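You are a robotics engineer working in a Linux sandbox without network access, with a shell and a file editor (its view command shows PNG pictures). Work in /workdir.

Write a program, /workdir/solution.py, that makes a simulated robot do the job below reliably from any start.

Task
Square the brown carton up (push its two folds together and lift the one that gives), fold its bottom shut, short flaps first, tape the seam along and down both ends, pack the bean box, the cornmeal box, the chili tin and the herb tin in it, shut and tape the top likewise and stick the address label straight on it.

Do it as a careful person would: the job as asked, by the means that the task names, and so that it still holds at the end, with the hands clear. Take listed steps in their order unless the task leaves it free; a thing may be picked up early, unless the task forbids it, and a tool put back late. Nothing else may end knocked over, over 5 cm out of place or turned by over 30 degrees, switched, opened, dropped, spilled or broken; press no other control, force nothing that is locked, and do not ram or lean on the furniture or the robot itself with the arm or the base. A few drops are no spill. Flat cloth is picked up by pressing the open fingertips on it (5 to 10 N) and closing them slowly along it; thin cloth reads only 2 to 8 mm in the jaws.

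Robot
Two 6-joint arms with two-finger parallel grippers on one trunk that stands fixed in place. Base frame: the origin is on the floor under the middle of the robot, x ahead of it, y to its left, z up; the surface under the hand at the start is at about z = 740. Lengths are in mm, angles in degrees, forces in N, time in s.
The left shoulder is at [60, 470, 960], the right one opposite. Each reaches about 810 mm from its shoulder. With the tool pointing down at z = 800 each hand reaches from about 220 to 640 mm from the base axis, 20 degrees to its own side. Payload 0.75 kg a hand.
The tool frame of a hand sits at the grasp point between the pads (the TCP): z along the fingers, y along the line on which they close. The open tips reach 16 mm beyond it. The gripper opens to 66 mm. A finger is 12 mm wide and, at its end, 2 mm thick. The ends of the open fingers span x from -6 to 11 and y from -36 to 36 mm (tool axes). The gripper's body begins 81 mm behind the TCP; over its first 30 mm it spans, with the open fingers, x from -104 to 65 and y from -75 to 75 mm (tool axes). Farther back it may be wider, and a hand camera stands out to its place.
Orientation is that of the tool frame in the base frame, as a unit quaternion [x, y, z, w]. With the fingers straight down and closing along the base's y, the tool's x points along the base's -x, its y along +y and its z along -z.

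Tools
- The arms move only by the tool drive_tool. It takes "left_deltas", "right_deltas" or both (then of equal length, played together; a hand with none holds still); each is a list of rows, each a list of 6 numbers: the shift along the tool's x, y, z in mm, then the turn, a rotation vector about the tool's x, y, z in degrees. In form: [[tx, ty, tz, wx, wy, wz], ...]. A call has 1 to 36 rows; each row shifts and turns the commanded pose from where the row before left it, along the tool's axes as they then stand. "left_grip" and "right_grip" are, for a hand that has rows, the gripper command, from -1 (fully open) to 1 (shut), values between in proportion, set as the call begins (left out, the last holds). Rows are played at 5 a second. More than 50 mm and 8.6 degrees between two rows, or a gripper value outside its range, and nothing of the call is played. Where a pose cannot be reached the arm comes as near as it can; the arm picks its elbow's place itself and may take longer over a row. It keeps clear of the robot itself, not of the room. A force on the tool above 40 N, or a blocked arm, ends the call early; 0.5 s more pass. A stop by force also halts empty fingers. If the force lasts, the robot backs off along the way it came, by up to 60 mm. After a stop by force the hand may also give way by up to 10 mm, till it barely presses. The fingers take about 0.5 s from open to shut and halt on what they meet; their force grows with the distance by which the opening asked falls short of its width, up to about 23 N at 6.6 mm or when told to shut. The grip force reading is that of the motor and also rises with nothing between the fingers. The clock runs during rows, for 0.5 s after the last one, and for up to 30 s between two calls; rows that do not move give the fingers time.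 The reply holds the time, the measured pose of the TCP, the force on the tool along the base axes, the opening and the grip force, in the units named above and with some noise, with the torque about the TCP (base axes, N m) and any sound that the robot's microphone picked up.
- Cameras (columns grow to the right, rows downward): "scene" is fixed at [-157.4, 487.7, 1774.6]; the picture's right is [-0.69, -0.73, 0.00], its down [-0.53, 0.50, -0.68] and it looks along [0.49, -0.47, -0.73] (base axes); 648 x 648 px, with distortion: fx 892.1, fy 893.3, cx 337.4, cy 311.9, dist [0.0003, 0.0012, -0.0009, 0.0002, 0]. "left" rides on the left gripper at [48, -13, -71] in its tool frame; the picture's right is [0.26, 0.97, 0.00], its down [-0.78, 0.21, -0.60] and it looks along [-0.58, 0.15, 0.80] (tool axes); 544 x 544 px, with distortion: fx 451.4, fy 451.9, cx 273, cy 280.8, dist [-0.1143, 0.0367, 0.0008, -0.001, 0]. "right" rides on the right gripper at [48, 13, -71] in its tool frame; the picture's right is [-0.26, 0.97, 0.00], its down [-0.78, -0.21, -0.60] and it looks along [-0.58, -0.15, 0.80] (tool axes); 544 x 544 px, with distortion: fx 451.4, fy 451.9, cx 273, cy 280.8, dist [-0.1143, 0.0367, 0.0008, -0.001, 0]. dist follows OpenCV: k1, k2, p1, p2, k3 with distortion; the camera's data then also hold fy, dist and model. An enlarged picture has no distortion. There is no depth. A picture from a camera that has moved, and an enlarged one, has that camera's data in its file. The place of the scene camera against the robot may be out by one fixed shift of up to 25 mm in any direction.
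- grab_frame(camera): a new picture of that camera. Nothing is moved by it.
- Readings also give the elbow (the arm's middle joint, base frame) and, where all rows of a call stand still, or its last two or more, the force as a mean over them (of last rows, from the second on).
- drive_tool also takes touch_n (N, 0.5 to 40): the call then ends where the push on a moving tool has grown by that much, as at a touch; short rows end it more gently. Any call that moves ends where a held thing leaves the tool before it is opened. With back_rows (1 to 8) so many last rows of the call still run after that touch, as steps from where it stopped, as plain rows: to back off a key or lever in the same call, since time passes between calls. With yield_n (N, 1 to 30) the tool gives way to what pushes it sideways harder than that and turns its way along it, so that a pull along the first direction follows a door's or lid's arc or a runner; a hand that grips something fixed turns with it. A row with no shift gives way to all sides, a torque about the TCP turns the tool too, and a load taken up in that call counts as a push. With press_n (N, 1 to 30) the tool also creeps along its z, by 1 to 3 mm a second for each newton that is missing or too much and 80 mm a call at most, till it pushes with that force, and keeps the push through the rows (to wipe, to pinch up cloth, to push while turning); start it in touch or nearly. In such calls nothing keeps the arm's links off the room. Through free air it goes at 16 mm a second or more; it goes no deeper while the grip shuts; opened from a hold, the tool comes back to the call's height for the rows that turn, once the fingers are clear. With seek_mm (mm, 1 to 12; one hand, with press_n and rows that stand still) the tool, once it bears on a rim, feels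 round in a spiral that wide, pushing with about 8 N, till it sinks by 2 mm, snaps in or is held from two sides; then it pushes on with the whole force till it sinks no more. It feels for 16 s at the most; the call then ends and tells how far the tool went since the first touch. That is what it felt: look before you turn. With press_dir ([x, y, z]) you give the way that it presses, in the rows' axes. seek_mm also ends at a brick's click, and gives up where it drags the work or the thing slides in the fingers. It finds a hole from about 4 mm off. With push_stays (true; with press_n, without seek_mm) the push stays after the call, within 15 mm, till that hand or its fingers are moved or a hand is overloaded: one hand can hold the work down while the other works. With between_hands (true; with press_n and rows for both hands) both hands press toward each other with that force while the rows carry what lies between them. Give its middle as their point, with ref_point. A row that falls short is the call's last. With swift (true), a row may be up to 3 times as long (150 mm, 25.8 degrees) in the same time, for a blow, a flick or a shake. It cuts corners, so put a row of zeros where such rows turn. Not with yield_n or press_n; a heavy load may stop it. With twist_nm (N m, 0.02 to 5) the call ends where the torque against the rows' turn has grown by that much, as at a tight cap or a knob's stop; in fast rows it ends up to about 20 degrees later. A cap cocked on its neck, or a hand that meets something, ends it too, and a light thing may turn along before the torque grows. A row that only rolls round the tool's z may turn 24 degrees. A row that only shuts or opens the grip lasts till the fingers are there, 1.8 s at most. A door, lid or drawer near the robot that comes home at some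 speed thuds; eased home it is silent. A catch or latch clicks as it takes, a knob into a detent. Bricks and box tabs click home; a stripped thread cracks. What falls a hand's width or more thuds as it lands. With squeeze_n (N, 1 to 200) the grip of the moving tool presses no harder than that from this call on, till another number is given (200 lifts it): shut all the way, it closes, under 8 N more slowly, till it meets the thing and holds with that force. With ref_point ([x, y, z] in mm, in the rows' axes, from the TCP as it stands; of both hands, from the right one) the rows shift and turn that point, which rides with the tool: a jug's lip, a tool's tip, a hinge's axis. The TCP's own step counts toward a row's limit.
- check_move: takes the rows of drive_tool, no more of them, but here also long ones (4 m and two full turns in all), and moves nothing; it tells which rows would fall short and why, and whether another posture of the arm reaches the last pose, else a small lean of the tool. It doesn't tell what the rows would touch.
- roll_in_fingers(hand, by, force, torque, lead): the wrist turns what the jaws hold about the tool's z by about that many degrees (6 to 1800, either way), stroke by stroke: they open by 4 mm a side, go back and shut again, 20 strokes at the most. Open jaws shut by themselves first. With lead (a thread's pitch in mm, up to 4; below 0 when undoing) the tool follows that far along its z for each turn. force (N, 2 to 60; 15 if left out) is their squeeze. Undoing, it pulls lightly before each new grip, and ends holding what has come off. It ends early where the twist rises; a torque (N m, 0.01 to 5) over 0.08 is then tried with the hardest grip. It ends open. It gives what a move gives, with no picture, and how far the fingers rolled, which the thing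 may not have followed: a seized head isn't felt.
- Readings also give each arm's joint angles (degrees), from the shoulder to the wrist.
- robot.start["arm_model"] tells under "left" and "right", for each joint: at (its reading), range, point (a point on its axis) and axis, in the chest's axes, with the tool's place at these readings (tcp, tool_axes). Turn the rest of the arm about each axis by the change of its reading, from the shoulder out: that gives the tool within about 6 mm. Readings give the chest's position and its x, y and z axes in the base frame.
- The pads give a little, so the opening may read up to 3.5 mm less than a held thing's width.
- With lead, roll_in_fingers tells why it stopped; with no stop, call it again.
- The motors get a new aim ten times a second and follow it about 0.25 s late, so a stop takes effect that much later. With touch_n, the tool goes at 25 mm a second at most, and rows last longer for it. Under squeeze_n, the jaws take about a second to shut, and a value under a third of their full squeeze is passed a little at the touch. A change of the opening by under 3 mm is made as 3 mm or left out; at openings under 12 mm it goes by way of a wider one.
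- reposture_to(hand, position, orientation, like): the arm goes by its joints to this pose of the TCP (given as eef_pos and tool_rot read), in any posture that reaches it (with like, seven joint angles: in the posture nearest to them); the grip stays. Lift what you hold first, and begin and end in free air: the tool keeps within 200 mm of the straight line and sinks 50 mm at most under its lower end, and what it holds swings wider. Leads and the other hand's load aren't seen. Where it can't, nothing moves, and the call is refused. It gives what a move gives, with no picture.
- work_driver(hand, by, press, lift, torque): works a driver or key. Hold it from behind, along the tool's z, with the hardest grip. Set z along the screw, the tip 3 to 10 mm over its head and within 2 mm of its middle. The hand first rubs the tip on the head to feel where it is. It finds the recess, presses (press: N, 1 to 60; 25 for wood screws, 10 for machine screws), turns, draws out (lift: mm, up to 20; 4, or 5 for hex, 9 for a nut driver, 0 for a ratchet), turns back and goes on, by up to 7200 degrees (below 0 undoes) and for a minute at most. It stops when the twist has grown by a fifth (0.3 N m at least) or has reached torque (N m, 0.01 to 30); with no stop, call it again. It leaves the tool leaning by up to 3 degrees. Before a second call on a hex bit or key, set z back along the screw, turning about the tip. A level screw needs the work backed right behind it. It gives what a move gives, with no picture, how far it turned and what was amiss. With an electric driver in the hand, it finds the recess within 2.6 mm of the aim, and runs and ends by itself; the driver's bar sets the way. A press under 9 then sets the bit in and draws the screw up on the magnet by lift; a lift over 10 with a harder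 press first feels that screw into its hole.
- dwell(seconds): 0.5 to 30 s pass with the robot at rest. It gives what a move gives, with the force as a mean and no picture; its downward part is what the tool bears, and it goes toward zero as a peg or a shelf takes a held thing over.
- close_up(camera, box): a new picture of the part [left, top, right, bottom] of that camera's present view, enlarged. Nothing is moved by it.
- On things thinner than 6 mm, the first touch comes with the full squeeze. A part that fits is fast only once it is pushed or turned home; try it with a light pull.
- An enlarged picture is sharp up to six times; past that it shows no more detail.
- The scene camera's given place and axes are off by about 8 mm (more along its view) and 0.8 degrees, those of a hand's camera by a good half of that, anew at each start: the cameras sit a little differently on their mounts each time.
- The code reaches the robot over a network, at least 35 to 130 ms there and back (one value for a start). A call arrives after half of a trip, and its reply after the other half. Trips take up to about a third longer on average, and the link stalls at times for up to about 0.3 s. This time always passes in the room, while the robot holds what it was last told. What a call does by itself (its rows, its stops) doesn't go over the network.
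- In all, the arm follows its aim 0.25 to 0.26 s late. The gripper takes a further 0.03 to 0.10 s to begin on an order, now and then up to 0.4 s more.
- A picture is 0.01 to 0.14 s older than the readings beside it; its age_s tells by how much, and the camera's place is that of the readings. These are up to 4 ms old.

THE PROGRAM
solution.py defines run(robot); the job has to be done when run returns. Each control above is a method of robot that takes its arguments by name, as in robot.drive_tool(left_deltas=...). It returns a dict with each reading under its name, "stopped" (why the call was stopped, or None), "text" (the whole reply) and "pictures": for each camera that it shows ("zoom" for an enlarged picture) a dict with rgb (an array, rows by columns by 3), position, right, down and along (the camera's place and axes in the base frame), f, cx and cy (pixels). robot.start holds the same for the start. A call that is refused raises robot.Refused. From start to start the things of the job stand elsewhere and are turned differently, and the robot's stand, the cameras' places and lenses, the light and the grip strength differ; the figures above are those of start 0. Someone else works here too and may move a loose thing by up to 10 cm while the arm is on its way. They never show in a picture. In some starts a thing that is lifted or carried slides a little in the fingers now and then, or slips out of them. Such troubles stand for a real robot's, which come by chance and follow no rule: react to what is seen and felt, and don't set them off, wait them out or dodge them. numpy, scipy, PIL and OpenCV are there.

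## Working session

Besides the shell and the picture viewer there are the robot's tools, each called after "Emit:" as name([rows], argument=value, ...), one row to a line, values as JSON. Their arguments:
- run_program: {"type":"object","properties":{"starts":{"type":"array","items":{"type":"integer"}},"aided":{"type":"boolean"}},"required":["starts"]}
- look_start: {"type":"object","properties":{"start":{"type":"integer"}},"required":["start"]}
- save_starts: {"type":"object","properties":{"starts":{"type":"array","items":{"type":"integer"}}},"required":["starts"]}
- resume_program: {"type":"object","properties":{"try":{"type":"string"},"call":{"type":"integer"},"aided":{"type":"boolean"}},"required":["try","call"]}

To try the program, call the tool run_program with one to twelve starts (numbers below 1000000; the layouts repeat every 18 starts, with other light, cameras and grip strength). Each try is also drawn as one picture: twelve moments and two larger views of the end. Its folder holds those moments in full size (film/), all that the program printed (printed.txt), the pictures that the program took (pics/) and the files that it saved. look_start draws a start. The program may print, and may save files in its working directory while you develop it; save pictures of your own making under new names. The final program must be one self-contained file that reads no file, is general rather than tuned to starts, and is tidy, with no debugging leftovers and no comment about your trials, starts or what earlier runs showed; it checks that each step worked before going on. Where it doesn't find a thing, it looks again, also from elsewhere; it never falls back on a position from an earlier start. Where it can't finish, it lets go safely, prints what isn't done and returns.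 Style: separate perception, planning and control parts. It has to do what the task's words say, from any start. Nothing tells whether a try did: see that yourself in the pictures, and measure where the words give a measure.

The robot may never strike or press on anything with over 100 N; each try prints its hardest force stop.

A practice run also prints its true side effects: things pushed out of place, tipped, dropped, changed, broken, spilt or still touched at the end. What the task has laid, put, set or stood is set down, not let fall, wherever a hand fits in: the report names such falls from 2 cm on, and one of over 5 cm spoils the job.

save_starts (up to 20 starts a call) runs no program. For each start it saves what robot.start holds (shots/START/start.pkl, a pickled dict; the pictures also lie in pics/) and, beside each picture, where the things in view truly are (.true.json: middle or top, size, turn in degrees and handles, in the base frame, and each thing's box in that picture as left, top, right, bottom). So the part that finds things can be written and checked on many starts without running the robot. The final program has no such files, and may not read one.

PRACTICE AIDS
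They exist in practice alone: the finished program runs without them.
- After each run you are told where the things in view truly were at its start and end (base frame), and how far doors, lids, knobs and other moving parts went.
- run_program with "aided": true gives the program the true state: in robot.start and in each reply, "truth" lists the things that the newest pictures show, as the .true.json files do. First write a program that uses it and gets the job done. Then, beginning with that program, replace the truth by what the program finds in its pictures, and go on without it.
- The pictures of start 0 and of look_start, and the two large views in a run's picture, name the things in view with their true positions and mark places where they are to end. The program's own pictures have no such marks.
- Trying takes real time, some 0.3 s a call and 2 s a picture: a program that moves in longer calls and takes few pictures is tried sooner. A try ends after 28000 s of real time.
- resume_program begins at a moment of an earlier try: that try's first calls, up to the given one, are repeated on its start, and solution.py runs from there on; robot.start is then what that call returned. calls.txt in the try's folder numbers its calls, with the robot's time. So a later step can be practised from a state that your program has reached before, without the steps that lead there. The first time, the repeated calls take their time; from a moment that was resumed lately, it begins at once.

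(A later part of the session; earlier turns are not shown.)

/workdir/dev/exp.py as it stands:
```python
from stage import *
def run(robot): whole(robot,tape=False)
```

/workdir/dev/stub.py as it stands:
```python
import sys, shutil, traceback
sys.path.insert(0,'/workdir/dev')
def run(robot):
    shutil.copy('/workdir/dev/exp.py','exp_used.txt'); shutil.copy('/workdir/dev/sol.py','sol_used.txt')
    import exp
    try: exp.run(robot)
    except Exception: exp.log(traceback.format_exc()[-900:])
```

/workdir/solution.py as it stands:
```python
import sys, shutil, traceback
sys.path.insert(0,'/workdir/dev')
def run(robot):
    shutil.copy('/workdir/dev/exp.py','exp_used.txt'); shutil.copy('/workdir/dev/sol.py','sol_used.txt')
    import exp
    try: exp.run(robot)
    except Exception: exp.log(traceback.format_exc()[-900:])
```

```bash
cd /workdir; cat parts/70_job.py | tail -n +331
```

```text
        self.travel("right", pose.moved(Z * 110), without=["tape gun"])
        hands.move({"right": pose.moved(Z * 30)}, step=20)
        hands.settle("right")
        hands.move({"right": pose.moved(Z * 7)}, step=6)
        arm.load, self.scene.spots["tape gun"] = None, spot
        hands.grip("right", 40)
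        hands.move({"right": [pose.moved(Z * 7).ahead(-40), pose.ahead(-110)]}, step=15)

    def roll(self, carton, face, places, force):
        """Rolls the gun through places along and above the seam; it makes up for the arm's lag, and presses harder where
        no tape comes off.

        Yields for each place how far it lies from the last rip, and how far the hand has gone on for want of a surface.
        """
        hands, roller, shift, taken = self.hands, GUN_HELD.inv().p, np.zeros(3), vec(*places[0])
        into, gains = {FAR: -X, TOP: -Z, NEAR: X}[face], [1.0, 1.08, 1.16]
        for place in places:
            while True:
                goal = gun_at(carton, face, *(place + shift[::2]), gains[0] * vec(*force))
                hands.move({"right": goal._replace(pose=goal.pose.moved(carton.pose.y * shift[1]))}, step=6, turn=2)
                taken = vec(*place) if hands.heard("rip") else taken
                if len(gains) == 1 or norm(place - taken) < 1.1 * TAPE_STRETCH or (face != TOP and place[1] > -4):
                    break
                gains.pop(0)
            error = (hands.pose("right") @ roller - self.arms["right"].aim @ roller) @ carton.pose.R
            if face == NEAR:
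                error[2] -= gun_droop(hands.opening("right"))
            shift -= 0.5 * (error + shift) * (into == 0)
            if face == TOP:
                shift[2] += 0.3 * (hands.force("right")[2] + GUN_WEIGHT + gains[0] * force[1])
            shift = np.clip(shift, -16, 16)
            yield norm(place - taken), error @ into

    def tape_far_end(self, carton):
        """Rolls tape up the far wall and over its rim."""
        hands, touch = self.hands, HALF_LENGTH + CARD + ROLLER
        self.hold_down(carton, -55)
        self.travel("right", gun_at(carton, FAR, touch + 32, -48).pose)
        hands.move({"right": gun_at(carton, FAR, touch + 14, -48)}, step=10)
        hands.move({"right": gun_at(carton, FAR, touch, -48, (-4, 0))}, step=5, turn=2)
        for _ in self.roll(carton, FAR, [(touch, z) for z in range(-44, 13, 4)], (-7.3, 0)):
            pass
        hands.move({"right": [gun_at(carton, FAR, touch + 10, 20), gun_at(carton, FAR, touch + 14, 40)]}, step=8, turn=2)

    def tape_top(self, carton, first, drag):
        """Rolls tape along the seam from a place on; the left hand makes way once half of it holds the flaps.

        drag is the push along the seam that the gun is rocked by. False if the tape stopped coming off.
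        """
        hands, top = self.hands, ROLLER + CARD / 2
        if first > -8:
            self.hold_down(carton, -55)
        else:
            self.let_up()
        self.travel("right", gun_at(carton, TOP, first, top + 34).pose)
        hands.move({"right": gun_at(carton, TOP, first, top + 10)}, step=10)
        way = np.r_[first, first, np.arange(first, -HALF_LENGTH - 3, -6)]
        for along, (bare, _) in zip(way, self.roll(carton, TOP, [(x, top) for x in way], (-drag, -13.5))):
            if bare > 2.2 * TAPE_STRETCH or along + bare < TAPE_STRETCH - HALF_LENGTH - 3:
                break
            if along < -8 and bare < TAPE_STRETCH:
                self.let_up()
        hands.move({"right": gun_at(carton, TOP, along, top + 26)}, step=10)
        return bare < 2.2 * TAPE_STRETCH

    def turn_wrist(self, pose):
        """Takes the gun to a pose that needs the wrist bent the other way; through the straight wrist it goes by the joints."""
        arm, bend = self.arms["right"], np.sign(self.arms["right"].q[4])
        way = arm.chain.turn_over(arm.q, arm.chain.solve(pose, -bend), GUN_HELD.inv().p)
        before, after = ([q for q in way if q[4] * sign > 6] for sign in (bend, -bend))
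        self.hands.move({"right": [arm.q, *before]}, step=15)
        self.hands.anchor("right", after[0])
        self.hands.move({"right": after}, step=15)

    def tape_near_end(self, carton):
        """Sets the roller well under the rim, rolls it up there and then down the near wall, and draws the gun away till
        the tape parts.
        """
        hands, touch = self.hands, -HALF_LENGTH - CARD - ROLLER
        self.let_up()
        self.travel("right", gun_at(carton, TOP, touch, 45).pose)
        self.turn_wrist(gun_at(carton, NEAR, touch - 14, 24).pose)
        self.hold_down(carton, 5)
        hands.move({"right": gun_at(carton, NEAR, touch - 14, -28)}, step=10)
        hands.move({"right": gun_at(carton, NEAR, touch, -28, (2, 0))}, step=5, hold=1)
        way = np.r_[-26, -20, -14, -9, -5, -3, np.arange(-8, -44, -5)]
        for height, (_, ahead) in zip(way, self.roll(carton, NEAR, [(touch, z) for z in way], (6.8, -0.5))):
            if ahead > 11:
                break
        hands.move({"right": gun_at(carton, NEAR, touch - 10, height + 6)}, step=6, turn=2)
        hands.move({"right": [gun_at(carton, NEAR, touch - 14, 20), gun_at(carton, NEAR, touch - 20, 110)]}, step=15)
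        self.let_up()

    def sight_tape(self):
        """For each face, the stretches of the seam that have no tape."""
        carton, bare = self.scene.carton, {}
        for face, viewpoints in TAPE_VIEWPOINTS.items():
            stretches = carton.stretches(face)
            contrasts = np.full(len(stretches), np.nan)
            for hand, *viewpoint in viewpoints:
                unseen = [stretch.p for stretch, contrast in zip(stretches, contrasts) if not contrast > TAPE_CONTRAST]
                if unseen:
                    view = self.look(hand, np.mean(unseen, 0), *viewpoint)
                    contrasts = np.fmax(contrasts, [tape_contrast(view, stretch) for stretch in align(view, carton).stretches(face)])
            bare[face] = [stretch for stretch, contrast in zip(stretches, contrasts) if not contrast > TAPE_CONTRAST]
        return bare

    def tape(self):
        """Tapes the seam and both ends, and goes over what is still bare with a fresh hold on the gun.

        The near end is always come to along the top, on which the gun rights itself in the fingers.
        """
        bare = {face: self.scene.carton.stretches(face) for face in (FAR, TOP, NEAR)}
        for _ in range(3):
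            if self.holding is None:
                if min(self.sight_carton().upper[[LEFT, RIGHT]]) < 70:
                    self.fold_longs()
                    bare[TOP] = self.scene.carton.stretches(TOP)
                else:
                    bare = self.sight_tape()
            if not any(bare.values()):
                return
            carton, laid, drag = self.scene.carton, True, 0.5
            self.take_gun()
            if bare[FAR]:
                self.tape_far_end(carton)
                bare[FAR], drag = [], 3.2
            if bare[TOP] or bare[NEAR]:
                along = max([-50] + [(carton.pose.inv() @ stretch.p)[0] for stretch in bare[TOP]])
                laid = self.tape_top(carton, min(along + TAPE_STRETCH, HALF_LENGTH - 10 - 3.5 * drag), drag)
            if bare[NEAR] and laid:
                self.tape_near_end(carton)
            self.put_gun_back()
            if laid:
                self.let_up()
        raise Trouble("the tape did not take")

    def flip(self):
        """Clamps the carton between both hands' fingertips and turns it over in the air.

        It swings ahead by its weight and friction drags it on past upright, so the hands roll too far and then back.
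        The clamping force bends the arms forward, so they aim a little short.
        """
        hands, carton = self.hands, self.scene.carton
        if carton.lower.any():
            return
        found, goal = level(*carton.pose.p[:2], TABLE, carton.pose.yaw), upright_spot(self.sites.station)
        first, last = clamping_spot(self.spaces(["carton"]), found), goal.moved(-X * 8).turned(Z, 2.2)

        def clamp(*stages):
            return {hand: [wall_clamp(spot.moved(Z * rise), hand, gap, roll) for spot, rise, gap, roll in stages]
                    for hand in HANDS}

        for hand, (pose,) in clamp((found, 75, 35, 90)).items():
            self.travel(hand, pose, 0)
        hands.move(clamp((found, 60, 14, 90)), step=15)
        hands.settle(*HANDS)
        if norm(first.p - found.p) > 1:
            hands.move(clamp((found, 60, -7, 90), (found, 68, -7, 90), (first, 68, -7, 90), (first, 60, -7, 90),
                             (first, 60, 14, 90)), step=5)
            self.scene.carton = Carton.standing(first, carton.corner, carton.upper, False)
        hands.move(clamp((first, 0, 14, 90)), step=15)
        hands.settle(*HANDS)
        hands.move(clamp((first, 0, -8, 90)), step=5, hold=2)
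        hands.move(clamp(*((first.blend(last, turn / 225), min(60 + turn, 110), -8, 90 + turn) for turn in range(0, 226, 15)),
                         *((last, 60 + turn, -8, 270 + turn) for turn in (30, 15, 0))), step=15)
        self.scene.carton = Carton.standing(goal, 180 - carton.corner, carton.lower, True)
        hands.move(clamp((last, 15, -8, 270)), step=12)
        hands.move(clamp((last, -2, -8, 270)), step=5, hold=2)
        hands.move(clamp((last, 0, 14, 270)), step=10)
        hands.move(clamp((last, 60, 18, 270), (last, 110, 60, 270)))
        self.sight_carton()

    def bend_longs(self, sense, farthest):
        """Bends both long flaps at once, so that the carton stays put: outward (sense -1) or back in (1)."""
        hands, carton, sides = self.hands, self.scene.carton, {"left": LEFT, "right": RIGHT}

        def touch(hand, angle, depth):
            pose = flap_pull(carton, sides[hand], angle, sense, -sense * SIDE[hand], 0, 46 if sense < 0 else -35)
            return pose.moved(-Z * depth if sense < 0 else -Y * SIDE[hand] * depth)

        starts = {hand: sense * carton.upper[side] for hand, side in sides.items()}
        for hand in HANDS:
            self.travel(hand, touch(hand, starts[hand], -35), 0)
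        hands.move({hand: [touch(hand, angle, 3) for angle in np.linspace(starts[hand], farthest, 12)] for hand in HANDS}, step=8, hold=2)
        hands.move({hand: [touch(hand, angle, -10) for angle in (farthest - 15, farthest - 30)]
                    + [touch(hand, farthest - 30, -10).moved(Z * 60)] for hand in HANDS}, step=15)
        self.scene.carton = carton.with_flaps(dict.fromkeys(sides.values(), sense * (farthest - 27)))
        self.sight_carton()

    def spread(self):
        if max(self.scene.carton.upper[[LEFT, RIGHT]]) > -18:
            self.bend_longs(-1, 63)
        if max(self.scene.carton.upper[[LEFT, RIGHT]]) > -18:
            raise Trouble("the long flaps did not stay spread")

    def unspread(self):
        if min(self.scene.carton.upper[[LEFT, RIGHT]]) < -12:
            self.bend_longs(1, 12)
        if min(self.scene.carton.upper[[LEFT, RIGHT]]) < -12:
            raise Trouble("the long flaps did not stay upright")

    def fetch(self, name):
        """Gets a box or tin into the right hand's reach, putting others aside where they hinder that; gives the grasp."""
        spots, grasps = self.scene.spots, packing_grasps(name)
        room = [Box(self.scene.carton.pose, (-170, 0, -WALL), (60, HALF_WIDTH + 210, 0)), Box(spots[name], (-170, -90, 0), (170, 90, 50))]
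        others = [other for other in GOODS if other != name and other in spots and self.stands_in(other, room)]
        for other in [None, *others]:
            if other:
                self.shift(other, free_places(self.scene, other, room))
            space = self.spaces([name])["right"]
            if best_grasp(space, spots[name], grasps)[0] > 5 or self.bring(name, space, grasps, []):
                return best_grasp(space, spots[name], grasps)[1]
        raise Trouble(f"the {name} cannot be brought to the right hand")

    def pack(self, name):
        """Sets a box or tin into the carton with the right hand."""
        hands, grasp = self.hands, self.fetch(name)
        self.park("left")
        self.pick("right", name, grasp)
        pose = packing_pose(self.scene.carton, name, grasp)
        self.travel("right", pose.moved(Z * 190), without=[name])
        self.check_hold("right")
        hands.settle("right")
        hands.move({"right": pose.moved(Z * 15)}, step=20)
        hands.move({"right": pose}, step=5)
        self.arms["right"].load = None
        del self.scene.spots[name]
        hands.grip("right", 58)
        hands.move({"right": [pose.ahead(-20), pose.ahead(-20).moved(Z * 170)]}, step=20)

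    def pack_all(self):
        for name in GOODS:
            if name in self.scene.spots:
                self.pack(name)
        carton, missing = self.sight_carton(), list(GOODS)
        floor = level(*carton.pose.p[:2], TABLE + 2 * CARD, carton.pose.yaw)
        for azimuth in (150, 30, 270):
            if missing:
                view = self.look("right", floor.p, azimuth, 6, 380)
                view.cast = view.cast + INSIDE_CAST
                missing = [name for name in missing if match([view], GOODS[name], floor, 95)[1] < 0.42]
        for name in missing:
            self.scene.spots[name] = self.seek(name)
        if missing:
            raise Trouble(f"the {missing[0]} is not in the carton")

    def peel_label(self, place):
        """The left hand peels the label off its feeder and holds it over a place."""
        hands, arm = self.hands, self.arms["left"]
        if arm.load is None:
            self.park("right")
            view = self.look("left", self.scene.spots["label"].p + Z * LABEL_HEIGHT, -20, 20, 280)
            feeder = self.verify(view, "label").moved(Z * LABEL_HEIGHT)
            self.travel("left", label_pinch(feeder, -82, 10), 20)
            hands.move({"left": [label_pinch(feeder, -70, 0), label_pinch(feeder, -48, 0)]}, step=6)
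            hands.settle("left")
            self.grasp("left", Load("label", BASE, np.array([[0, 0, 50, 40]]), 0, Z * 50), 200)
            hands.move({"left": [label_pinch(feeder, *at) for at in ((-48, 15), (-75, 60), (-85, 110), (-85, 170))]}, step=12)
        hands.move({"left": label_pinch(place, -17, 125)})
        hanging = Box(place @ Pose((-17, 0, 125), rot(Y, 47)), (35, -25, -1), (90, 25, 1))
        for azimuth in (120, 75):
            view = self.look("right", hanging.pose.p, azimuth, 35, 300)
            if np.median(view.sample(view.tint("bright"), view.project(hanging.balls()[:, :3]))) > 0.7:
                return
        arm.load = None
        raise Trouble("the label is not in the hand")

    def lay_label(self, place):
        """The left hand lets the label down on a place, where the right one tacks it."""
        hands = self.hands
        self.travel("right", dab(place, 50, 70).moved(-Y * 130), 0)
        hands.move({"left": label_pinch(place, -17, 100)}, step=10)
        hands.settle("left")
        hands.move({"left": [label_pinch(place, *at) for at in ((-17, 80), (-17, 66), (-27, 45), (-38, 22), (-42, 13))]}, step=5)
        hands.move({"right": [dab(place, 30, 40).moved(-Y * 20), dab(place, 30, 14)]})
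        hands.move({"right": pressing(dab(place, 30, 0), -6 * Z)}, step=4, hold=2)
        self.arms["left"].load, self.label_laid = None, True
        hands.grip("left", 10)
        hands.move({"left": label_pinch(place, -70, 16)}, step=5)
        hands.move({"left": label_pinch(place, -110, 70).moved(Y * 100)})

    def label(self):
        """Sticks the label on the left flap, over the tape's edge, and dabs it down all along."""
        place = self.scene.carton.pose @ Pose((0, 30, CARD / 2))
        if self.label_laid:
            self.travel("right", dab(place, 30, 50), 0)
        else:
            self.peel_label(place)
            self.lay_label(place)
        way = [dab(place, 30, 18)]
        for along in (10, -15, -45, 45):
            way += [dab(place, along, 18), *[pressing(dab(place, along, 0), -6 * Z)] * 3, dab(place, along, 18)]
        self.hands.move({"right": way}, step=8)
        for azimuth in (90, 150):
            spot = find([self.look("right", place.p, azimuth, 15, 330)], STUCK_LABEL, place, 40, 30)
            if spot is not None and abs(wrap(spot.yaw - place.yaw, 180)) < 8:
                return
        raise Trouble("the label does not lie straight on the carton")

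    def finish(self):
        self.park(*HANDS)
```

```bash
cd /workdir; ./build; cp dev/stub.py solution.py; ./py -c "import sol; print('ok')"; ls runs | tail -3; df -h /workdir | tail -1; du -sh runs
```

```text
ok
scene_7.pkl
scene_8.pkl
scene_9.pkl
/dev/vda        252G   12G   70G  14% /
9.8G	runs
```

Emit:
run_program(starts=[66,68,58,59,60,70,56,64], aided=true)

```text
start 66: the program ran to its end; ended at 959 s after 460 calls; force stops 0; side effects: parcel cornmeal was dropped, not set down; cornmeal box was let fall 6 cm into its place; picture: runs/109_start66/film.png
truly, at the start (base frame, mm): brown carton middle [448.0, -228.0, 742.0], turned -129.0 degrees; bean box middle [263.0, 51.0, 760.0], turned -32.0 degrees; brown carton inside top [413.0, -200.0, 818.0], turned -129.0 degrees; cornmeal box middle [425.0, 3.0, 760.0], turned 179.0 degrees; chili tin middle [257.0, -51.0, 760.0], turned 94.0 degrees; herb tin middle [534.0, -2.0, 760.0], turned 95.0 degrees; address label middle [407.0, 122.0, 815.0], turned -74.0 degrees; brown carton front top flap middle [517.0, -283.0, 742.0], turned to 0.0 degrees (shut 90.0, open 0.0); brown carton back top flap middle [424.0, -400.0, 751.0], turned to 0.0 degrees (shut 90.0, open 0.0); brown carton left top flap middle [536.0, -253.0, 748.0], turned to 0.0 degrees (shut 90.0, open 0.0); brown carton back wall middle [354.0, -345.0, 751.0], turned to 178.0 degrees (shut 90.0, open 0.0); brown carton left wall middle [470.0, -200.0, 748.0], turned to 2.0 degrees (shut 90.0, open 0.0); red tape gun middle [432.0, -525.0, 769.0], turned -2.0 degrees; brown carton front bottom flap middle [378.0, -172.0, 742.0], turned to 0.0 degrees (shut 90.0, open 0.0); brown carton left bottom flap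 middle [403.0, -147.0, 748.0], turned to 0.0 degrees (shut 90.0, open 0.0); brown carton back bottom flap middle [285.0, -289.0, 751.0], turned to 0.0 degrees (shut 90.0, open 0.0)
truly, at the end (base frame, mm): brown carton middle [448.0, -228.0, 742.0], turned -129.0 degrees; bean box middle [286.0, 194.0, 760.0], turned 91.0 degrees; brown carton inside top [413.0, -200.0, 818.0], turned -129.0 degrees; cornmeal box middle [499.0, 62.0, 765.0], turned -168.0 degrees; chili tin middle [558.0, 145.0, 760.0], turned -174.0 degrees; address label middle [407.0, 122.0, 815.0], turned -74.0 degrees; red tape gun middle [432.0, -525.0, 769.0], turned -2.0 degrees; brown carton back top flap middle [424.0, -400.0, 751.0], turned to 0.0 degrees (shut 90.0, open 0.0); wooden tray middle [347.0, 390.0, 752.0], turned -90.0 degrees; brown carton back wall middle [354.0, -345.0, 751.0], turned to 178.0 degrees (shut 90.0, open 0.0); brown carton right bottom flap middle [266.0, -319.0, 744.0], turned to -0.0 degrees (shut 90.0, open 0.0); brown carton back bottom flap middle [285.0, -289.0, 751.0], turned to 0.0 degrees (shut 90.0, open 0.0); brown carton front top flap middle [517.0, -283.0, 742.0], turned to 0.0 degrees (shut 90.0, open 0.0); brown carton left top flap middle [536.0, -253.0, 748.0], turned to 0.0 degrees (shut 90.0, open 0.0); brown carton left wall middle [470.0, -200.0, 748.0], turned to 2.0 degrees (shut 90.0, open 0.0); brown carton front bottom flap middle [378.0, -172.0, 742.0], turned to 0.0 degrees (shut 90.0, open 0.0)
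truly, parts that move: brown carton front top flap turns from 90 (shut) to 0 (open) degrees: 0 at the start, 0 to 0 on the way, 0 at the end; brown carton back top flap turns from 90 (shut) to 0 (open) degrees: 0 at the start, 0 to 0 on the way, 0 at the end; brown carton left top flap turns from 90 (shut) to 0 (open) degrees: 0 at the start, 0 to 0 on the way, 0 at the end; brown carton back wall turns from 90 (shut) to 0 (open) degrees: 178 at the start, 178 to 178 on the way, 178 at the end; brown carton left wall turns from 90 (shut) to 0 (open) degrees: 2 at the start, 2 to 2 on the way, 2 at the end; brown carton front bottom flap turns from 90 (shut) to 0 (open) degrees: 0 at the start, 0 to 0 on the way, 0 at the end; brown carton left bottom flap turns from 90 (shut) to 0 (open) degrees: 0 at the start, 0 to 0 on the way, 0 at the end; brown carton back bottom flap turns from 90 (shut) to 0 (open) degrees: 0 at the start, 0 to 0 on the way, 0 at the end

start 68: the program ran to its end; ended at 1381 s after 728 calls; force stops 0; side effects: none; picture: runs/109_start68/film.png
truly, at the start (base frame, mm): brown carton middle [372.0, -258.0, 742.0], turned -90.0 degrees; bean box middle [282.0, -72.0, 760.0], turned 0.0 degrees; brown carton inside top [327.0, -258.0, 818.0], turned -90.0 degrees; cornmeal box middle [417.0, -72.0, 760.0], turned 0.0 degrees; chili tin middle [369.0, 49.0, 760.0], turned 23.0 degrees; herb tin middle [274.0, 86.0, 760.0], turned -19.0 degrees; address label middle [502.0, 43.0, 815.0], turned -90.0 degrees; brown carton left top flap middle [457.0, -222.0, 748.0], turned to 0.0 degrees (shut 90.0, open 0.0); brown carton front top flap middle [461.0, -258.0, 742.0], turned to 0.0 degrees (shut 90.0, open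 0.0); brown carton left wall middle [372.0, -222.0, 748.0], turned to 2.0 degrees (shut 90.0, open 0.0); brown carton back top flap middle [461.0, -407.0, 751.0], turned to 0.0 degrees (shut 90.0, open 0.0); brown carton back wall middle [372.0, -407.0, 751.0], turned to 178.0 degrees (shut 90.0, open 0.0); brown carton left bottom flap middle [287.0, -222.0, 748.0], turned to 0.0 degrees (shut 90.0, open 0.0); brown carton front bottom flap middle [283.0, -258.0, 742.0], turned to 0.0 degrees (shut 90.0, open 0.0); label feeder middle [528.0, 42.0, 777.0], turned -90.0 degrees; brown carton back bottom flap middle [283.0, -407.0, 751.0], turned to 0.0 degrees (shut 90.0, open 0.0)
truly, at the end (base frame, mm): brown carton middle [412.0, -84.0, 792.0], turned -1.0 degrees; address label middle [418.0, -130.0, 845.0], turned -90.0 degrees; red tape gun middle [397.0, -647.0, 769.0], turned 0.0 degrees; wooden tray middle [347.0, 290.0, 752.0], turned -90.0 degrees; brown carton back wall middle [409.0, -238.0, 792.0], turned to 90.4 degrees (shut 90.0, open 0.0); brown carton back top flap middle [410.0, -200.0, 843.0], turned to 90.3 degrees (shut 90.0, open 0.0); brown carton left top flap middle [337.0, -159.0, 839.0], turned to 90.0 degrees (shut 90.0, open 0.0); brown carton left wall middle [299.0, -159.0, 792.0], turned to 89.6 degrees (shut 90.0, open 0.0); brown carton front top flap middle [411.0, -123.0, 843.0], turned to 90.3 degrees (shut 90.0, open 0.0); leaflet middle [731.0, -322.0, 873.0], turned -90.0 degrees
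truly, parts that move: brown carton left top flap turns from 90 (shut) to 0 (open) degrees: 0 at the start, 0 to 131.4 on the way, 90 at the end; brown carton front top flap turns from 90 (shut) to 0 (open) degrees: 0 at the start, -54.1 to 90.4 on the way, 90.3 at the end; brown carton left wall turns from 90 (shut) to 0 (open) degrees: 2 at the start, 2 to 135 on the way, 89.6 at the end; brown carton back top flap turns from 90 (shut) to 0 (open) degrees: 0 at the start, -62.9 to 90.4 on the way, 90.3 at the end; brown carton back wall turns from 90 (shut) to 0 (open) degrees: 178 at the start, 45 to 178 on the way, 90.4 at the end; brown carton left bottom flap turns from 90 (shut) to 0 (open) degrees: 0 at the start, 0 to 134.6 on the way, 89.7 at the end; brown carton front bottom flap turns from 90 (shut) to 0 (open) degrees: 0 at the start, 0 to 90.4 on the way, 90 at the end; brown carton back bottom flap turns from 90 (shut) to 0 (open) degrees: 0 at the start, -2 to 90.4 on the way, 90 at the end

start 58: the program ran to its end; ended at 1606 s after 860 calls; force stops 0; side effects: none; picture: runs/109_start58/film.png
truly, at the start (base frame, mm): bean box middle [255.0, -3.0, 760.0], turned -8.0 degrees; brown carton inside top [307.0, -214.0, 818.0], turned -90.0 degrees; cornmeal box middle [392.0, -54.0, 760.0], turned 1.0 degrees; chili tin middle [574.0, -107.0, 760.0], turned -88.0 degrees; herb tin middle [253.0, 78.0, 760.0], turned 3.0 degrees; address label middle [557.0, 100.0, 815.0], turned -95.0 degrees; brown carton front top flap middle [441.0, -215.0, 742.0], turned to 0.0 degrees (shut 90.0, open 0.0); brown carton left top flap middle [437.0, -180.0, 748.0], turned to 0.0 degrees (shut 90.0, open 0.0); brown carton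 back top flap middle [440.0, -365.0, 751.0], turned to 0.0 degrees (shut 90.0, open 0.0); brown carton left wall middle [352.0, -179.0, 748.0], turned to 2.0 degrees (shut 90.0, open 0.0); brown carton back wall middle [351.0, -364.0, 751.0], turned to 178.0 degrees (shut 90.0, open 0.0); brown carton right top flap middle [436.0, -400.0, 744.0], turned to -0.0 degrees (shut 90.0, open 0.0); brown carton right wall middle [351.0, -400.0, 744.0], turned to 2.0 degrees (shut 90.0, open 0.0); brown carton left bottom flap middle [267.0, -179.0, 748.0], turned to 0.0 degrees (shut 90.0, open 0.0); brown carton front bottom flap middle [263.0, -214.0, 742.0], turned to 0.0 degrees (shut 90.0, open 0.0); brown carton back bottom flap middle [263.0, -364.0, 751.0], turned to 0.0 degrees (shut 90.0, open 0.0)
truly, at the end (base frame, mm): brown carton middle [418.0, -91.0, 792.0], turned -4.0 degrees; address label middle [423.0, -133.0, 845.0], turned -91.0 degrees; red tape gun middle [439.0, -555.0, 769.0], turned 25.0 degrees; wooden tray middle [347.0, 340.0, 752.0], turned -90.0 degrees; brown carton back wall middle [408.0, -245.0, 792.0], turned to 90.2 degrees (shut 90.0, open 0.0); brown carton back top flap middle [411.0, -206.0, 843.0], turned to 90.3 degrees (shut 90.0, open 0.0); brown carton left top flap middle [339.0, -163.0, 839.0], turned to 90.0 degrees (shut 90.0, open 0.0); lunch tin middle [270.0, 820.0, 760.0], turned -90.0 degrees; brown carton back bottom flap middle [411.0, -206.0, 742.0], turned to 90.0 degrees (shut 90.0, open 0.0); brown carton left wall middle [301.0, -161.0, 792.0], turned to 89.8 degrees (shut 90.0, open 0.0); brown carton front top flap middle [415.0, -129.0, 843.0], turned to 90.3 degrees (shut 90.0, open 0.0)
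truly, parts that move: brown carton front top flap turns from 90 (shut) to 0 (open) degrees: 0 at the start, -54 to 90.4 on the way, 90.3 at the end; brown carton left top flap turns from 90 (shut) to 0 (open) degrees: 0 at the start, 0 to 131 on the way, 90 at the end; brown carton back top flap turns from 90 (shut) to 0 (open) degrees: 0 at the start, -63 to 90.4 on the way, 90.3 at the end; brown carton left wall turns from 90 (shut) to 0 (open) degrees: 2 at the start, 2 to 135 on the way, 89.8 at the end; brown carton back wall turns from 90 (shut) to 0 (open) degrees: 178 at the start, 45 to 178 on the way, 90.2 at the end; brown carton right top flap turns from 90 (shut) to 0 (open) degrees: -0 at the start, -0 to 131.8 on the way, 90 at the end; brown carton right wall turns from 90 (shut) to 0 (open) degrees: 2 at the start, 2 to 135 on the way, 89.8 at the end; brown carton left bottom flap turns from 90 (shut) to 0 (open) degrees: 0 at the start, 0 to 139.9 on the way, 89.7 at the end

start 59: the program ran to its end; ended at 1655 s after 908 calls; force stops 0; side effects: none; picture: runs/109_start59/film.png
truly, at the start (base frame, mm): brown carton middle [422.0, -257.0, 742.0], turned -90.0 degrees; bean box middle [341.0, -88.0, 760.0], turned 35.0 degrees; brown carton inside top [378.0, -257.0, 818.0], turned -90.0 degrees; cornmeal box middle [589.0, -109.0, 760.0], turned -98.0 degrees; chili tin middle [325.0, 66.0, 760.0], turned -14.0 degrees; herb tin middle [412.0, 49.0, 760.0], turned -84.0 degrees; address label middle [552.0, 43.0, 815.0], turned -90.0 degrees; brown carton left bottom flap middle [337.0, -222.0, 748.0], turned to 0.0 degrees (shut 90.0, open 0.0); brown carton front bottom flap middle [333.0, -257.0, 742.0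], turned to 0.0 degrees (shut 90.0, open 0.0); brown carton left wall middle [422.0, -222.0, 748.0], turned to 2.0 degrees (shut 90.0, open 0.0); brown carton left top flap middle [507.0, -222.0, 748.0], turned to 0.0 degrees (shut 90.0, open 0.0); brown carton back bottom flap middle [333.0, -407.0, 751.0], turned to 0.0 degrees (shut 90.0, open 0.0); brown carton front top flap middle [511.0, -257.0, 742.0], turned to 0.0 degrees (shut 90.0, open 0.0); brown carton back wall middle [422.0, -407.0, 751.0], turned to 178.0 degrees (shut 90.0, open 0.0); brown carton right bottom flap middle [337.0, -442.0, 744.0], turned to -0.0 degrees (shut 90.0, open 0.0); brown carton right wall middle [422.0, -443.0, 744.0], turned to 2.0 degrees (shut 90.0, open 0.0)
truly, at the end (base frame, mm): brown carton middle [422.0, -76.0, 792.0], turned -3.0 degrees; address label middle [430.0, -121.0, 845.0], turned -91.0 degrees; red tape gun middle [445.0, -649.0, 769.0], turned 6.0 degrees; wooden tray middle [397.0, 290.0, 752.0], turned -90.0 degrees; brown carton back wall middle [415.0, -230.0, 792.0], turned to 90.3 degrees (shut 90.0, open 0.0); brown carton back top flap middle [417.0, -192.0, 843.0], turned to 90.3 degrees (shut 90.0, open 0.0); brown carton left top flap middle [345.0, -150.0, 839.0], turned to 90.0 degrees (shut 90.0, open 0.0); carrier stand middle [467.0, 825.0, 791.0], turned 0.0 degrees; brown carton right top flap middle [492.0, -157.0, 839.0], turned to 90.0 degrees (shut 90.0, open 0.0); brown carton back bottom flap middle [417.0, -192.0, 742.0], turned to 90.0 degrees (shut 90.0, open 0.0); brown carton left wall middle [307.0, -148.0, 792.0], turned to 89.7 degrees (shut 90.0, open 0.0); brown carton front top flap middle [420.0, -114.0, 843.0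], turned to 90.3 degrees (shut 90.0, open 0.0)
truly, parts that move: brown carton left bottom flap turns from 90 (shut) to 0 (open) degrees: 0 at the start, 0 to 138.5 on the way, 89.7 at the end; brown carton front bottom flap turns from 90 (shut) to 0 (open) degrees: 0 at the start, 0 to 90.4 on the way, 90 at the end; brown carton left wall turns from 90 (shut) to 0 (open) degrees: 2 at the start, 2 to 135 on the way, 89.7 at the end; brown carton left top flap turns from 90 (shut) to 0 (open) degrees: 0 at the start, 0 to 131.9 on the way, 90 at the end; brown carton back bottom flap turns from 90 (shut) to 0 (open) degrees: 0 at the start, -1 to 90.4 on the way, 90 at the end; brown carton front top flap turns from 90 (shut) to 0 (open) degrees: 0 at the start, -52.7 to 90.4 on the way, 90.3 at the end; brown carton back wall turns from 90 (shut) to 0 (open) degrees: 178 at the start, 45 to 178 on the way, 90.3 at the end; brown carton right bottom flap turns from 90 (shut) to 0 (open) degrees: -0 at the start, -2.8 to 134.6 on the way, 89.7 at the end

start 60: the program ran to its end; ended at 1510 s after 845 calls; force stops 0; side effects: none; picture: runs/109_start60/film.png
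truly, at the start (base frame, mm): brown carton middle [348.0, -165.0, 742.0], turned -91.0 degrees; bean box middle [293.0, 29.0, 760.0], turned 0.0 degrees; brown carton inside top [304.0, -164.0, 818.0], turned -91.0 degrees; cornmeal box middle [432.0, 4.0, 760.0], turned 0.0 degrees; chili tin middle [451.0, 149.0, 760.0], turned 173.0 degrees; herb tin middle [284.0, 175.0, 760.0], turned 56.0 degrees; address label middle [556.0, 135.0, 815.0], turned -112.0 degrees; brown carton left wall middle [349.0, -130.0, 748.0], turned to 2.0 degrees (shut 90.0, open 0.0); brown carton left top flap middle [434.0, -132.0, 748.0], turned to 0.0 degrees (shut 90.0, open 0.0); brown carton front top flap middle [437.0, -167.0, 742.0], turned to 0.0 degrees (shut 90.0, open 0.0); brown carton left bottom flap middle [264.0, -128.0, 748.0], turned to 0.0 degrees (shut 90.0, open 0.0); brown carton front bottom flap middle [260.0, -163.0, 742.0], turned to 0.0 degrees (shut 90.0, open 0.0); brown carton back wall middle [345.0, -315.0, 751.0], turned to 178.0 degrees (shut 90.0, open 0.0); brown carton back top flap middle [433.0, -317.0, 751.0], turned to 0.0 degrees (shut 90.0, open 0.0); brown carton back bottom flap middle [256.0, -313.0, 751.0], turned to 0.0 degrees (shut 90.0, open 0.0); brown carton right wall middle [344.0, -350.0, 744.0], turned to 2.0 degrees (shut 90.0, open 0.0)
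truly, at the end (base frame, mm): brown carton middle [424.0, -87.0, 792.0], turned -6.0 degrees; address label middle [556.0, 135.0, 815.0], turned -112.0 degrees; red tape gun middle [347.0, -581.0, 769.0], turned 28.0 degrees; wooden tray middle [347.0, 390.0, 752.0], turned -90.0 degrees; brown carton back wall middle [409.0, -240.0, 792.0], turned to 90.3 degrees (shut 90.0, open 0.0); brown carton back top flap middle [413.0, -202.0, 843.0], turned to 90.5 degrees (shut 90.0, open 0.0); brown carton left top flap middle [343.0, -156.0, 838.0], turned to 92.4 degrees (shut 90.0, open 0.0); brown carton right top flap middle [490.0, -171.0, 838.0], turned to 92.4 degrees (shut 90.0, open 0.0); brown carton front top flap middle [420.0, -125.0, 843.0], turned to 90.5 degrees (shut 90.0, open 0.0); brown carton left wall middle [305.0, -152.0, 792.0], turned to 89.7 degrees (shut 90.0, open 0.0); brown carton right wall middle [527.0, -175.0, 792.0], turned to 89.7 degrees (shut 90.0, open 0.0); lunch tin middle [270.0, 870.0, 760.0], turned -90.0 degrees
truly, parts that move: brown carton left wall turns from 90 (shut) to 0 (open) degrees: 2 at the start, 2 to 135 on the way, 89.7 at the end; brown carton left top flap turns from 90 (shut) to 0 (open) degrees: 0 at the start, 0 to 131.9 on the way, 92.4 at the end; brown carton front top flap turns from 90 (shut) to 0 (open) degrees: 0 at the start, -56.3 to 90.6 on the way, 90.5 at the end; brown carton left bottom flap turns from 90 (shut) to 0 (open) degrees: 0 at the start, 0 to 138.5 on the way, 89.7 at the end; brown carton front bottom flap turns from 90 (shut) to 0 (open) degrees: 0 at the start, 0 to 90.4 on the way, 90 at the end; brown carton back wall turns from 90 (shut) to 0 (open) degrees: 178 at the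 start, 45 to 178 on the way, 90.3 at the end; brown carton back top flap turns from 90 (shut) to 0 (open) degrees: 0 at the start, -63.3 to 90.6 on the way, 90.5 at the end; brown carton back bottom flap turns from 90 (shut) to 0 (open) degrees: 0 at the start, -2 to 90.4 on the way, 90 at the end

start 70: the program ran to its end; ended at 1496 s after 808 calls; force stops 0; side effects: none; picture: runs/109_start70/film.png
truly, at the start (base frame, mm): brown carton middle [422.0, -208.0, 742.0], turned -90.0 degrees; bean box middle [332.0, -22.0, 760.0], turned 0.0 degrees; brown carton inside top [377.0, -208.0, 818.0], turned -90.0 degrees; cornmeal box middle [482.0, -36.0, 760.0], turned -82.0 degrees; chili tin middle [333.0, 154.0, 760.0], turned -84.0 degrees; herb tin middle [457.0, 143.0, 760.0], turned 130.0 degrees; address label middle [552.0, 93.0, 815.0], turned -90.0 degrees; label feeder middle [578.0, 92.0, 777.0], turned -90.0 degrees; wooden tray middle [397.0, 340.0, 752.0], turned -90.0 degrees; brown carton left bottom flap middle [337.0, -172.0, 748.0], turned to 0.0 degrees (shut 90.0, open 0.0); brown carton front bottom flap middle [333.0, -208.0, 742.0], turned to 0.0 degrees (shut 90.0, open 0.0); brown carton left wall middle [422.0, -172.0, 748.0], turned to 2.0 degrees (shut 90.0, open 0.0); brown carton back bottom flap middle [333.0, -357.0, 751.0], turned to 0.0 degrees (shut 90.0, open 0.0); brown carton left top flap middle [507.0, -172.0, 748.0], turned to 0.0 degrees (shut 90.0, open 0.0); brown carton front top flap middle [511.0, -208.0, 742.0], turned to 0.0 degrees (shut 90.0, open 0.0); brown carton back wall middle [422.0, -357.0, 751.0], turned to 178.0 degrees (shut 90.0, open 0.0)
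truly, at the end (base frame, mm): brown carton middle [420.0, -73.0, 792.0], turned -3.0 degrees; address label middle [429.0, -116.0, 845.0], turned -91.0 degrees; red tape gun middle [444.0, -594.0, 769.0], turned 7.0 degrees; wooden tray middle [397.0, 340.0, 752.0], turned -90.0 degrees; brown carton back wall middle [411.0, -227.0, 792.0], turned to 90.3 degrees (shut 90.0, open 0.0); brown carton back top flap middle [413.0, -189.0, 843.0], turned to 90.4 degrees (shut 90.0, open 0.0); lunch tin middle [320.0, 820.0, 760.0], turned -90.0 degrees; brown carton left top flap middle [342.0, -146.0, 838.0], turned to 91.6 degrees (shut 90.0, open 0.0); brown carton right top flap middle [489.0, -154.0, 838.0], turned to 91.7 degrees (shut 90.0, open 0.0); brown carton back bottom flap middle [413.0, -189.0, 742.0], turned to 90.0 degrees (shut 90.0, open 0.0); brown carton left wall middle [304.0, -144.0, 792.0], turned to 89.7 degrees (shut 90.0, open 0.0)
truly, parts that move: brown carton left bottom flap turns from 90 (shut) to 0 (open) degrees: 0 at the start, 0 to 140.5 on the way, 89.7 at the end; brown carton front bottom flap turns from 90 (shut) to 0 (open) degrees: 0 at the start, 0 to 90.4 on the way, 90 at the end; brown carton left wall turns from 90 (shut) to 0 (open) degrees: 2 at the start, 2 to 135 on the way, 89.7 at the end; brown carton back bottom flap turns from 90 (shut) to 0 (open) degrees: 0 at the start, -1.1 to 90.4 on the way, 90 at the end; brown carton left top flap turns from 90 (shut) to 0 (open) degrees: 0 at the start, 0 to 131.7 on the way, 91.6 at the end; brown carton front top flap turns from 90 (shut) to 0 (open) degrees: 0 at the start, -54.8 to 90.7 on the way, 90.5 at the end; brown carton back wall turns from 90 (shut) to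 0 (open) degrees: 178 at the start, 45 to 178 on the way, 90.3 at the end; brown carton right bottom flap turns from 90 (shut) to 0 (open) degrees: -0 at the start, -2.2 to 139 on the way, 89.7 at the end

start 56: the program ran to its end; ended at 1451 s after 798 calls; force stops 0; side effects: none; picture: runs/109_start56/film.png
truly, at the start (base frame, mm): brown carton middle [372.0, -157.0, 742.0], turned -90.0 degrees; bean box middle [282.0, 28.0, 760.0], turned 0.0 degrees; brown carton inside top [327.0, -157.0, 818.0], turned -90.0 degrees; cornmeal box middle [417.0, 28.0, 760.0], turned 0.0 degrees; chili tin middle [256.0, 201.0, 760.0], turned -3.0 degrees; herb tin middle [346.0, 165.0, 760.0], turned -170.0 degrees; address label middle [502.0, 143.0, 815.0], turned -90.0 degrees; brown carton left wall middle [372.0, -122.0, 748.0], turned to 2.0 degrees (shut 90.0, open 0.0); brown carton left bottom flap middle [287.0, -122.0, 748.0], turned to 0.0 degrees (shut 90.0, open 0.0); label feeder middle [528.0, 143.0, 777.0], turned -90.0 degrees; brown carton front bottom flap middle [283.0, -157.0, 742.0], turned to 0.0 degrees (shut 90.0, open 0.0); brown carton left top flap middle [457.0, -122.0, 748.0], turned to 0.0 degrees (shut 90.0, open 0.0); brown carton front top flap middle [461.0, -157.0, 742.0], turned to 0.0 degrees (shut 90.0, open 0.0); brown carton back wall middle [372.0, -307.0, 751.0], turned to 178.0 degrees (shut 90.0, open 0.0); brown carton back bottom flap middle [283.0, -307.0, 751.0], turned to 0.0 degrees (shut 90.0, open 0.0); brown carton back top flap middle [461.0, -307.0, 751.0], turned to 0.0 degrees (shut 90.0, open 0.0)
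truly, at the end (base frame, mm): brown carton middle [421.0, -88.0, 792.0], turned -3.0 degrees; address label middle [437.0, -131.0, 845.0], turned -91.0 degrees; red tape gun middle [396.0, -550.0, 769.0], turned 2.0 degrees; wooden tray middle [347.0, 390.0, 752.0], turned -90.0 degrees; brown carton back wall middle [414.0, -242.0, 792.0], turned to 90.5 degrees (shut 90.0, open 0.0); brown carton back top flap middle [416.0, -203.0, 843.0], turned to 90.3 degrees (shut 90.0, open 0.0); brown carton left top flap middle [344.0, -160.0, 839.0], turned to 90.0 degrees (shut 90.0, open 0.0); brown carton back bottom flap middle [416.0, -203.0, 742.0], turned to 90.0 degrees (shut 90.0, open 0.0); brown carton left wall middle [306.0, -158.0, 792.0], turned to 89.4 degrees (shut 90.0, open 0.0); brown carton front top flap middle [419.0, -126.0, 843.0], turned to 90.3 degrees (shut 90.0, open 0.0)
truly, parts that move: brown carton left wall turns from 90 (shut) to 0 (open) degrees: 2 at the start, 2 to 135 on the way, 89.4 at the end; brown carton left bottom flap turns from 90 (shut) to 0 (open) degrees: 0 at the start, 0 to 141 on the way, 89.7 at the end; brown carton front bottom flap turns from 90 (shut) to 0 (open) degrees: 0 at the start, 0 to 90.4 on the way, 90 at the end; brown carton left top flap turns from 90 (shut) to 0 (open) degrees: 0 at the start, 0 to 131.9 on the way, 90 at the end; brown carton front top flap turns from 90 (shut) to 0 (open) degrees: 0 at the start, -56.7 to 90.4 on the way, 90.3 at the end; brown carton back wall turns from 90 (shut) to 0 (open) degrees: 178 at the start, 45 to 178 on the way, 90.5 at the end; brown carton back bottom flap turns from 90 (shut) to 0 (open) degrees: 0 at the start, -1.3 to 90.3 on the way, 90 at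 the end; brown carton back top flap turns from 90 (shut) to 0 (open) degrees: 0 at the start, -63.5 to 90.5 on the way, 90.3 at the end

start 64: the program ran to its end; ended at 1036 s after 594 calls; force stops 3, the hardest at 43 N; side effects: none; picture: runs/109_start64/film.png
truly, at the start (base frame, mm): brown carton middle [372.0, -158.0, 742.0], turned -90.0 degrees; bean box middle [279.0, 132.0, 760.0], turned -108.0 degrees; brown carton inside top [327.0, -158.0, 818.0], turned -90.0 degrees; cornmeal box middle [417.0, 28.0, 760.0], turned 0.0 degrees; chili tin middle [519.0, -1.0, 760.0], turned 60.0 degrees; herb tin middle [386.0, 141.0, 760.0], turned -108.0 degrees; address label middle [502.0, 143.0, 815.0], turned -90.0 degrees; brown carton left bottom flap middle [287.0, -122.0, 748.0], turned to 0.0 degrees (shut 90.0, open 0.0); brown carton left wall middle [372.0, -122.0, 748.0], turned to 2.0 degrees (shut 90.0, open 0.0); brown carton front bottom flap middle [283.0, -158.0, 742.0], turned to 0.0 degrees (shut 90.0, open 0.0); brown carton left top flap middle [457.0, -122.0, 748.0], turned to 0.0 degrees (shut 90.0, open 0.0); label feeder middle [528.0, 142.0, 777.0], turned -90.0 degrees; brown carton front top flap middle [461.0, -158.0, 742.0], turned to 0.0 degrees (shut 90.0, open 0.0); brown carton back bottom flap middle [283.0, -307.0, 751.0], turned to 0.0 degrees (shut 90.0, open 0.0); brown carton back wall middle [372.0, -307.0, 751.0], turned to 178.0 degrees (shut 90.0, open 0.0); brown carton right bottom flap middle [287.0, -343.0, 744.0], turned to -0.0 degrees (shut 90.0, open 0.0)
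truly, at the end (base frame, mm): brown carton middle [383.0, -86.0, 866.0], turned 173.0 degrees; bean box middle [279.0, 132.0, 760.0], turned -108.0 degrees; brown carton inside top [374.0, -162.0, 911.0], turned 173.0 degrees; cornmeal box middle [535.0, 272.0, 760.0], turned 1.0 degrees; herb tin middle [386.0, 141.0, 760.0], turned -108.0 degrees; address label middle [502.0, 143.0, 815.0], turned -90.0 degrees; red tape gun middle [494.0, -396.0, 767.0], turned -37.0 degrees; wooden tray middle [347.0, 390.0, 752.0], turned -90.0 degrees; brown carton back wall middle [359.0, -237.0, 866.0], turned to 92.5 degrees (shut 90.0, open 0.0); brown carton back bottom flap middle [363.0, -199.0, 917.0], turned to 90.3 degrees (shut 90.0, open 0.0); brown carton left bottom flap middle [444.0, -169.0, 913.0], turned to 90.0 degrees (shut 90.0, open 0.0); brown carton back top flap middle [359.0, -237.0, 778.0], turned to 1.2 degrees (shut 90.0, open 0.0); brown carton right bottom flap middle [297.0, -154.0, 913.0], turned to 90.0 degrees (shut 90.0, open 0.0); brown carton left wall middle [482.0, -175.0, 866.0], turned to 87.5 degrees (shut 90.0, open 0.0); brown carton front bottom flap middle [378.0, -123.0, 917.0], turned to 90.3 degrees (shut 90.0, open 0.0); brown carton right wall middle [259.0, -148.0, 866.0], turned to 87.5 degrees (shut 90.0, open 0.0)
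truly, parts that move: brown carton left bottom flap turns from 90 (shut) to 0 (open) degrees: 0 at the start, 0 to 141.4 on the way, 90 at the end; brown carton left wall turns from 90 (shut) to 0 (open) degrees: 2 at the start, 2 to 135 on the way, 87.5 at the end; brown carton front bottom flap turns from 90 (shut) to 0 (open) degrees: 0 at the start, 0 to 90.4 on the way, 90.3 at the end; brown carton left top flap turns from 90 (shut) to 0 (open) degrees: 0 at the start, 0 to 0 on the way, -0 at the end; brown carton front top flap turns from 90 (shut) to 0 (open) degrees: 0 at the start, -2.1 to 3.9 on the way, 0.4 at the end; brown carton back bottom flap turns from 90 (shut) to 0 (open) degrees: 0 at the start, -1.1 to 90.4 on the way, 90.3 at the end; brown carton back wall turns from 90 (shut) to 0 (open) degrees: 178 at the start, 45 to 178 on the way, 92.5 at the end; brown carton right bottom flap turns from 90 (shut) to 0 (open) degrees: -0 at the start, -1.7 to 135.9 on the way, 90 at the end
```

```bash
cd /workdir; W=210 N=14 ./sum 109
```

```text
--- 56: == CK 795 before 15finish t=1441.2
ALL DONE 1450.8
real time 1597 cpu 60
--- 58: == CK 857 before 15finish t=1596.6
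  RETRY 504 the herb tin is not in the hand ['pack_all:2236', 'pack:2221', 'pick:1625', 'check_hold:1635']
  STOP 595 stopped in row 3 (right hand): the held thing left the tool; the commanded pose is now the measured one
  RETRY 595 stopped in row 3 (right hand): the held thing left the tool; the commanded pose is now the measured one ['tape:2125', 'take_gun:1992', 'grasp:1611', 'grip:1427', 'play:1419']
  STOP 597 stopped in row 10 (right hand): the held thing left the tool; the commanded pose is now the measured one
  RETRY 597 stopped in row 10 (right hand): the held thing left the tool; the commanded pose is now the measured one ['recover:1726', 'free_hands:1716', 'back_off:1513', 'move:1398', 'play:1419']
  RETRY 605 the tape gun is not in the hand ['recover:1726', 'free_hands:1719', 'check_hold:1635']
ALL DONE 1606.1
real time 1701 cpu 80
--- 59: == CK 905 before 15finish t=1645.3
  RETRY 488 the tape did not take ['tape:2137']
ALL DONE 1654.8
real time 1816 cpu 77
--- 60: == CK 510 before 13tape t=1003.6
  STOP 520 stopped in row 9 (right hand): the held thing left the tool; the commanded pose is now the measured one
  RETRY 520 stopped in row 9 (right hand): the held thing left the tool; the commanded pose is now the measured one ['tape:2125', 'take_gun:1993', 'move:1398', 'play:1419']
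  RETRY 528 the tape gun is not in the hand ['recover:1726', 'free_hands:1719', 'check_hold:1635']
  STOP 692 stopped in row 8 (right hand): the held thing left the tool; the commanded pose is now the measured one
  RETRY 692 stopped in row 8 (right hand): the held thing left the tool; the commanded pose is now the measured one ['tape:2125', 'take_gun:1993', 'move:1398', 'play:1419']
  RETRY 699 the tape gun is not in the hand ['recover:1726', 'free_hands:1719', 'check_hold:1635']
  STOP 833 stopped in row 13 (right hand): the held thing left the tool; the commanded pose is now the measured one
  RETRY 833 stopped in row 13 (right hand): the held thing left the tool; the commanded pose is now the measured one ['tape:2125', 'take_gun:1993', 'move:1398', 'play:1419']
  RETRY 840 the tape gun is not in the hand ['recover:1726', 'free_hands:1719', 'check_hold:1635']
TROUBLE tape the tape gun is not in the hand ['attempt:53', 'recover:1726', 'free_hands:1719', 'check_hold:1635']
real time 1650 cpu 90
--- 64: == CK 164 before 06tape t=380.9
  STOP 268 stopped in row 6 (right hand): the force on the tool passed its limit at 40 N (the readings are from after the stop); the commanded pose is now the measured one
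  RETRY 268 stopped in row 6 (right hand): the force on the tool passed its limit at 40 N (the readings are from after the stop); the commanded pose is now the measured one ['tape:2134', 'put_gun_back:2003', 'm
  STOP 274 stopped in row 2 (right hand): the force on the tool passed its limit at 43 N (the readings are from after the stop); the commanded pose is now the measured one
  RETRY 274 stopped in row 2 (right hand): the force on the tool passed its limit at 43 N (the readings are from after the stop); the commanded pose is now the measured one ['recover:1726', 'free_hands:1723', '
  STOP 279 stopped in row 2 (right hand): the force on the tool passed its limit at 42 N (the readings are from after the stop); the commanded pose is now the measured one
  RETRY 279 stopped in row 2 (right hand): the force on the tool passed its limit at 42 N (the readings are from after the stop); the commanded pose is now the measured one ['recover:1726', 'free_hands:1723', '
  STOP 399 stopped in row 12 (right hand): the held thing left the tool; the commanded pose is now the measured one
  RETRY 399 stopped in row 12 (right hand): the held thing left the tool; the commanded pose is now the measured one ['tape:2125', 'take_gun:1993', 'move:1398', 'play:1419']
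  RETRY 427 the tape gun is not in the hand ['recover:1726', 'free_hands:1719', 'check_hold:1635']
  STOP 583 stopped in row 19 (right hand): the held thing left the tool; the commanded pose is now the measured one
  RETRY 583 stopped in row 19 (right hand): the held thing left the tool; the commanded pose is now the measured one ['tape:2134', 'put_gun_back:2002', 'travel:1495', 'move:1398', 'play:1419']
TROUBLE tape stopped in row 19 (right hand): the held thing left the tool; the commanded pose is now the measured one ['attempt:54', 'tape:2134', 'put_gun_back:2002', 'travel:1495', 'move:1398', 'play:1419']
real time 1067 cpu 77
--- 66: == CK 66 before 01make_room t=144.4
  STOP 88 stopped in row 5 (left hand): the held thing left the tool; the commanded pose is now the measured one
  RETRY 88 stopped in row 5 (left hand): the held thing left the tool; the commanded pose is now the measured one ['make_room:1756', '<genexpr>:1756', 'bring:1663', 'shift:1655', 'set_down:1639', 'travel:1495',
  RETRY 157 the cornmeal box is not to be seen ['recover:1726', 'free_hands:1719', 'check_hold:1634', 'relocate:1583', 'seek:1738', 'seek:1574']
  RETRY 251 the cornmeal box is not to be seen ['make_room:1756', '<genexpr>:1756', 'bring:1663', 'shift:1654', 'pick:1619', 'verify:1589', 'relocate:1583', 'seek:1738', 'seek:1574']
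  RETRY 320 the cornmeal box is not to be seen ['make_room:1756', '<genexpr>:1756', 'bring:1663', 'shift:1654', 'pick:1619', 'verify:1589', 'relocate:1583', 'seek:1738', 'seek:1574']
  RETRY 389 the cornmeal box is not to be seen ['make_room:1756', '<genexpr>:1756', 'bring:1663', 'shift:1654', 'pick:1619', 'verify:1589', 'relocate:1583', 'seek:1738', 'seek:1574']
  RETRY 458 the cornmeal box is not to be seen ['make_room:1756', '<genexpr>:1756', 'bring:1663', 'shift:1654', 'pick:1619', 'verify:1589', 'relocate:1583', 'seek:1738', 'seek:1574']
TROUBLE make_room the cornmeal box is not to be seen ['attempt:54', 'make_room:1756', '<genexpr>:1756', 'bring:1663', 'shift:1654', 'pick:1619', 'verify:1589', 'relocate:1583', 'seek:1738', 'seek:1574']
real time 770 cpu 91
--- 68: == CK 725 before 15finish t=1370.9
ALL DONE 1380.5
real time 1425 cpu 59
--- 70: == CK 805 before 15finish t=1486.6
  STOP 76 stopped in row 5 (left hand): the held thing left the tool; the commanded pose is now the measured one
  RETRY 76 stopped in row 5 (left hand): the held thing left the tool; the commanded pose is now the measured one ['make_room:1756', '<genexpr>:1756', 'bring:1663', 'shift:1654', 'pick:1624', 'move:1398', 'play
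  RETRY 82 the bean box is not in the hand ['recover:1726', 'free_hands:1719', 'check_hold:1635']
  RETRY 761 the tape did not take ['tape:2137']
ALL DONE 1496.0
real time 1630 cpu 66
```

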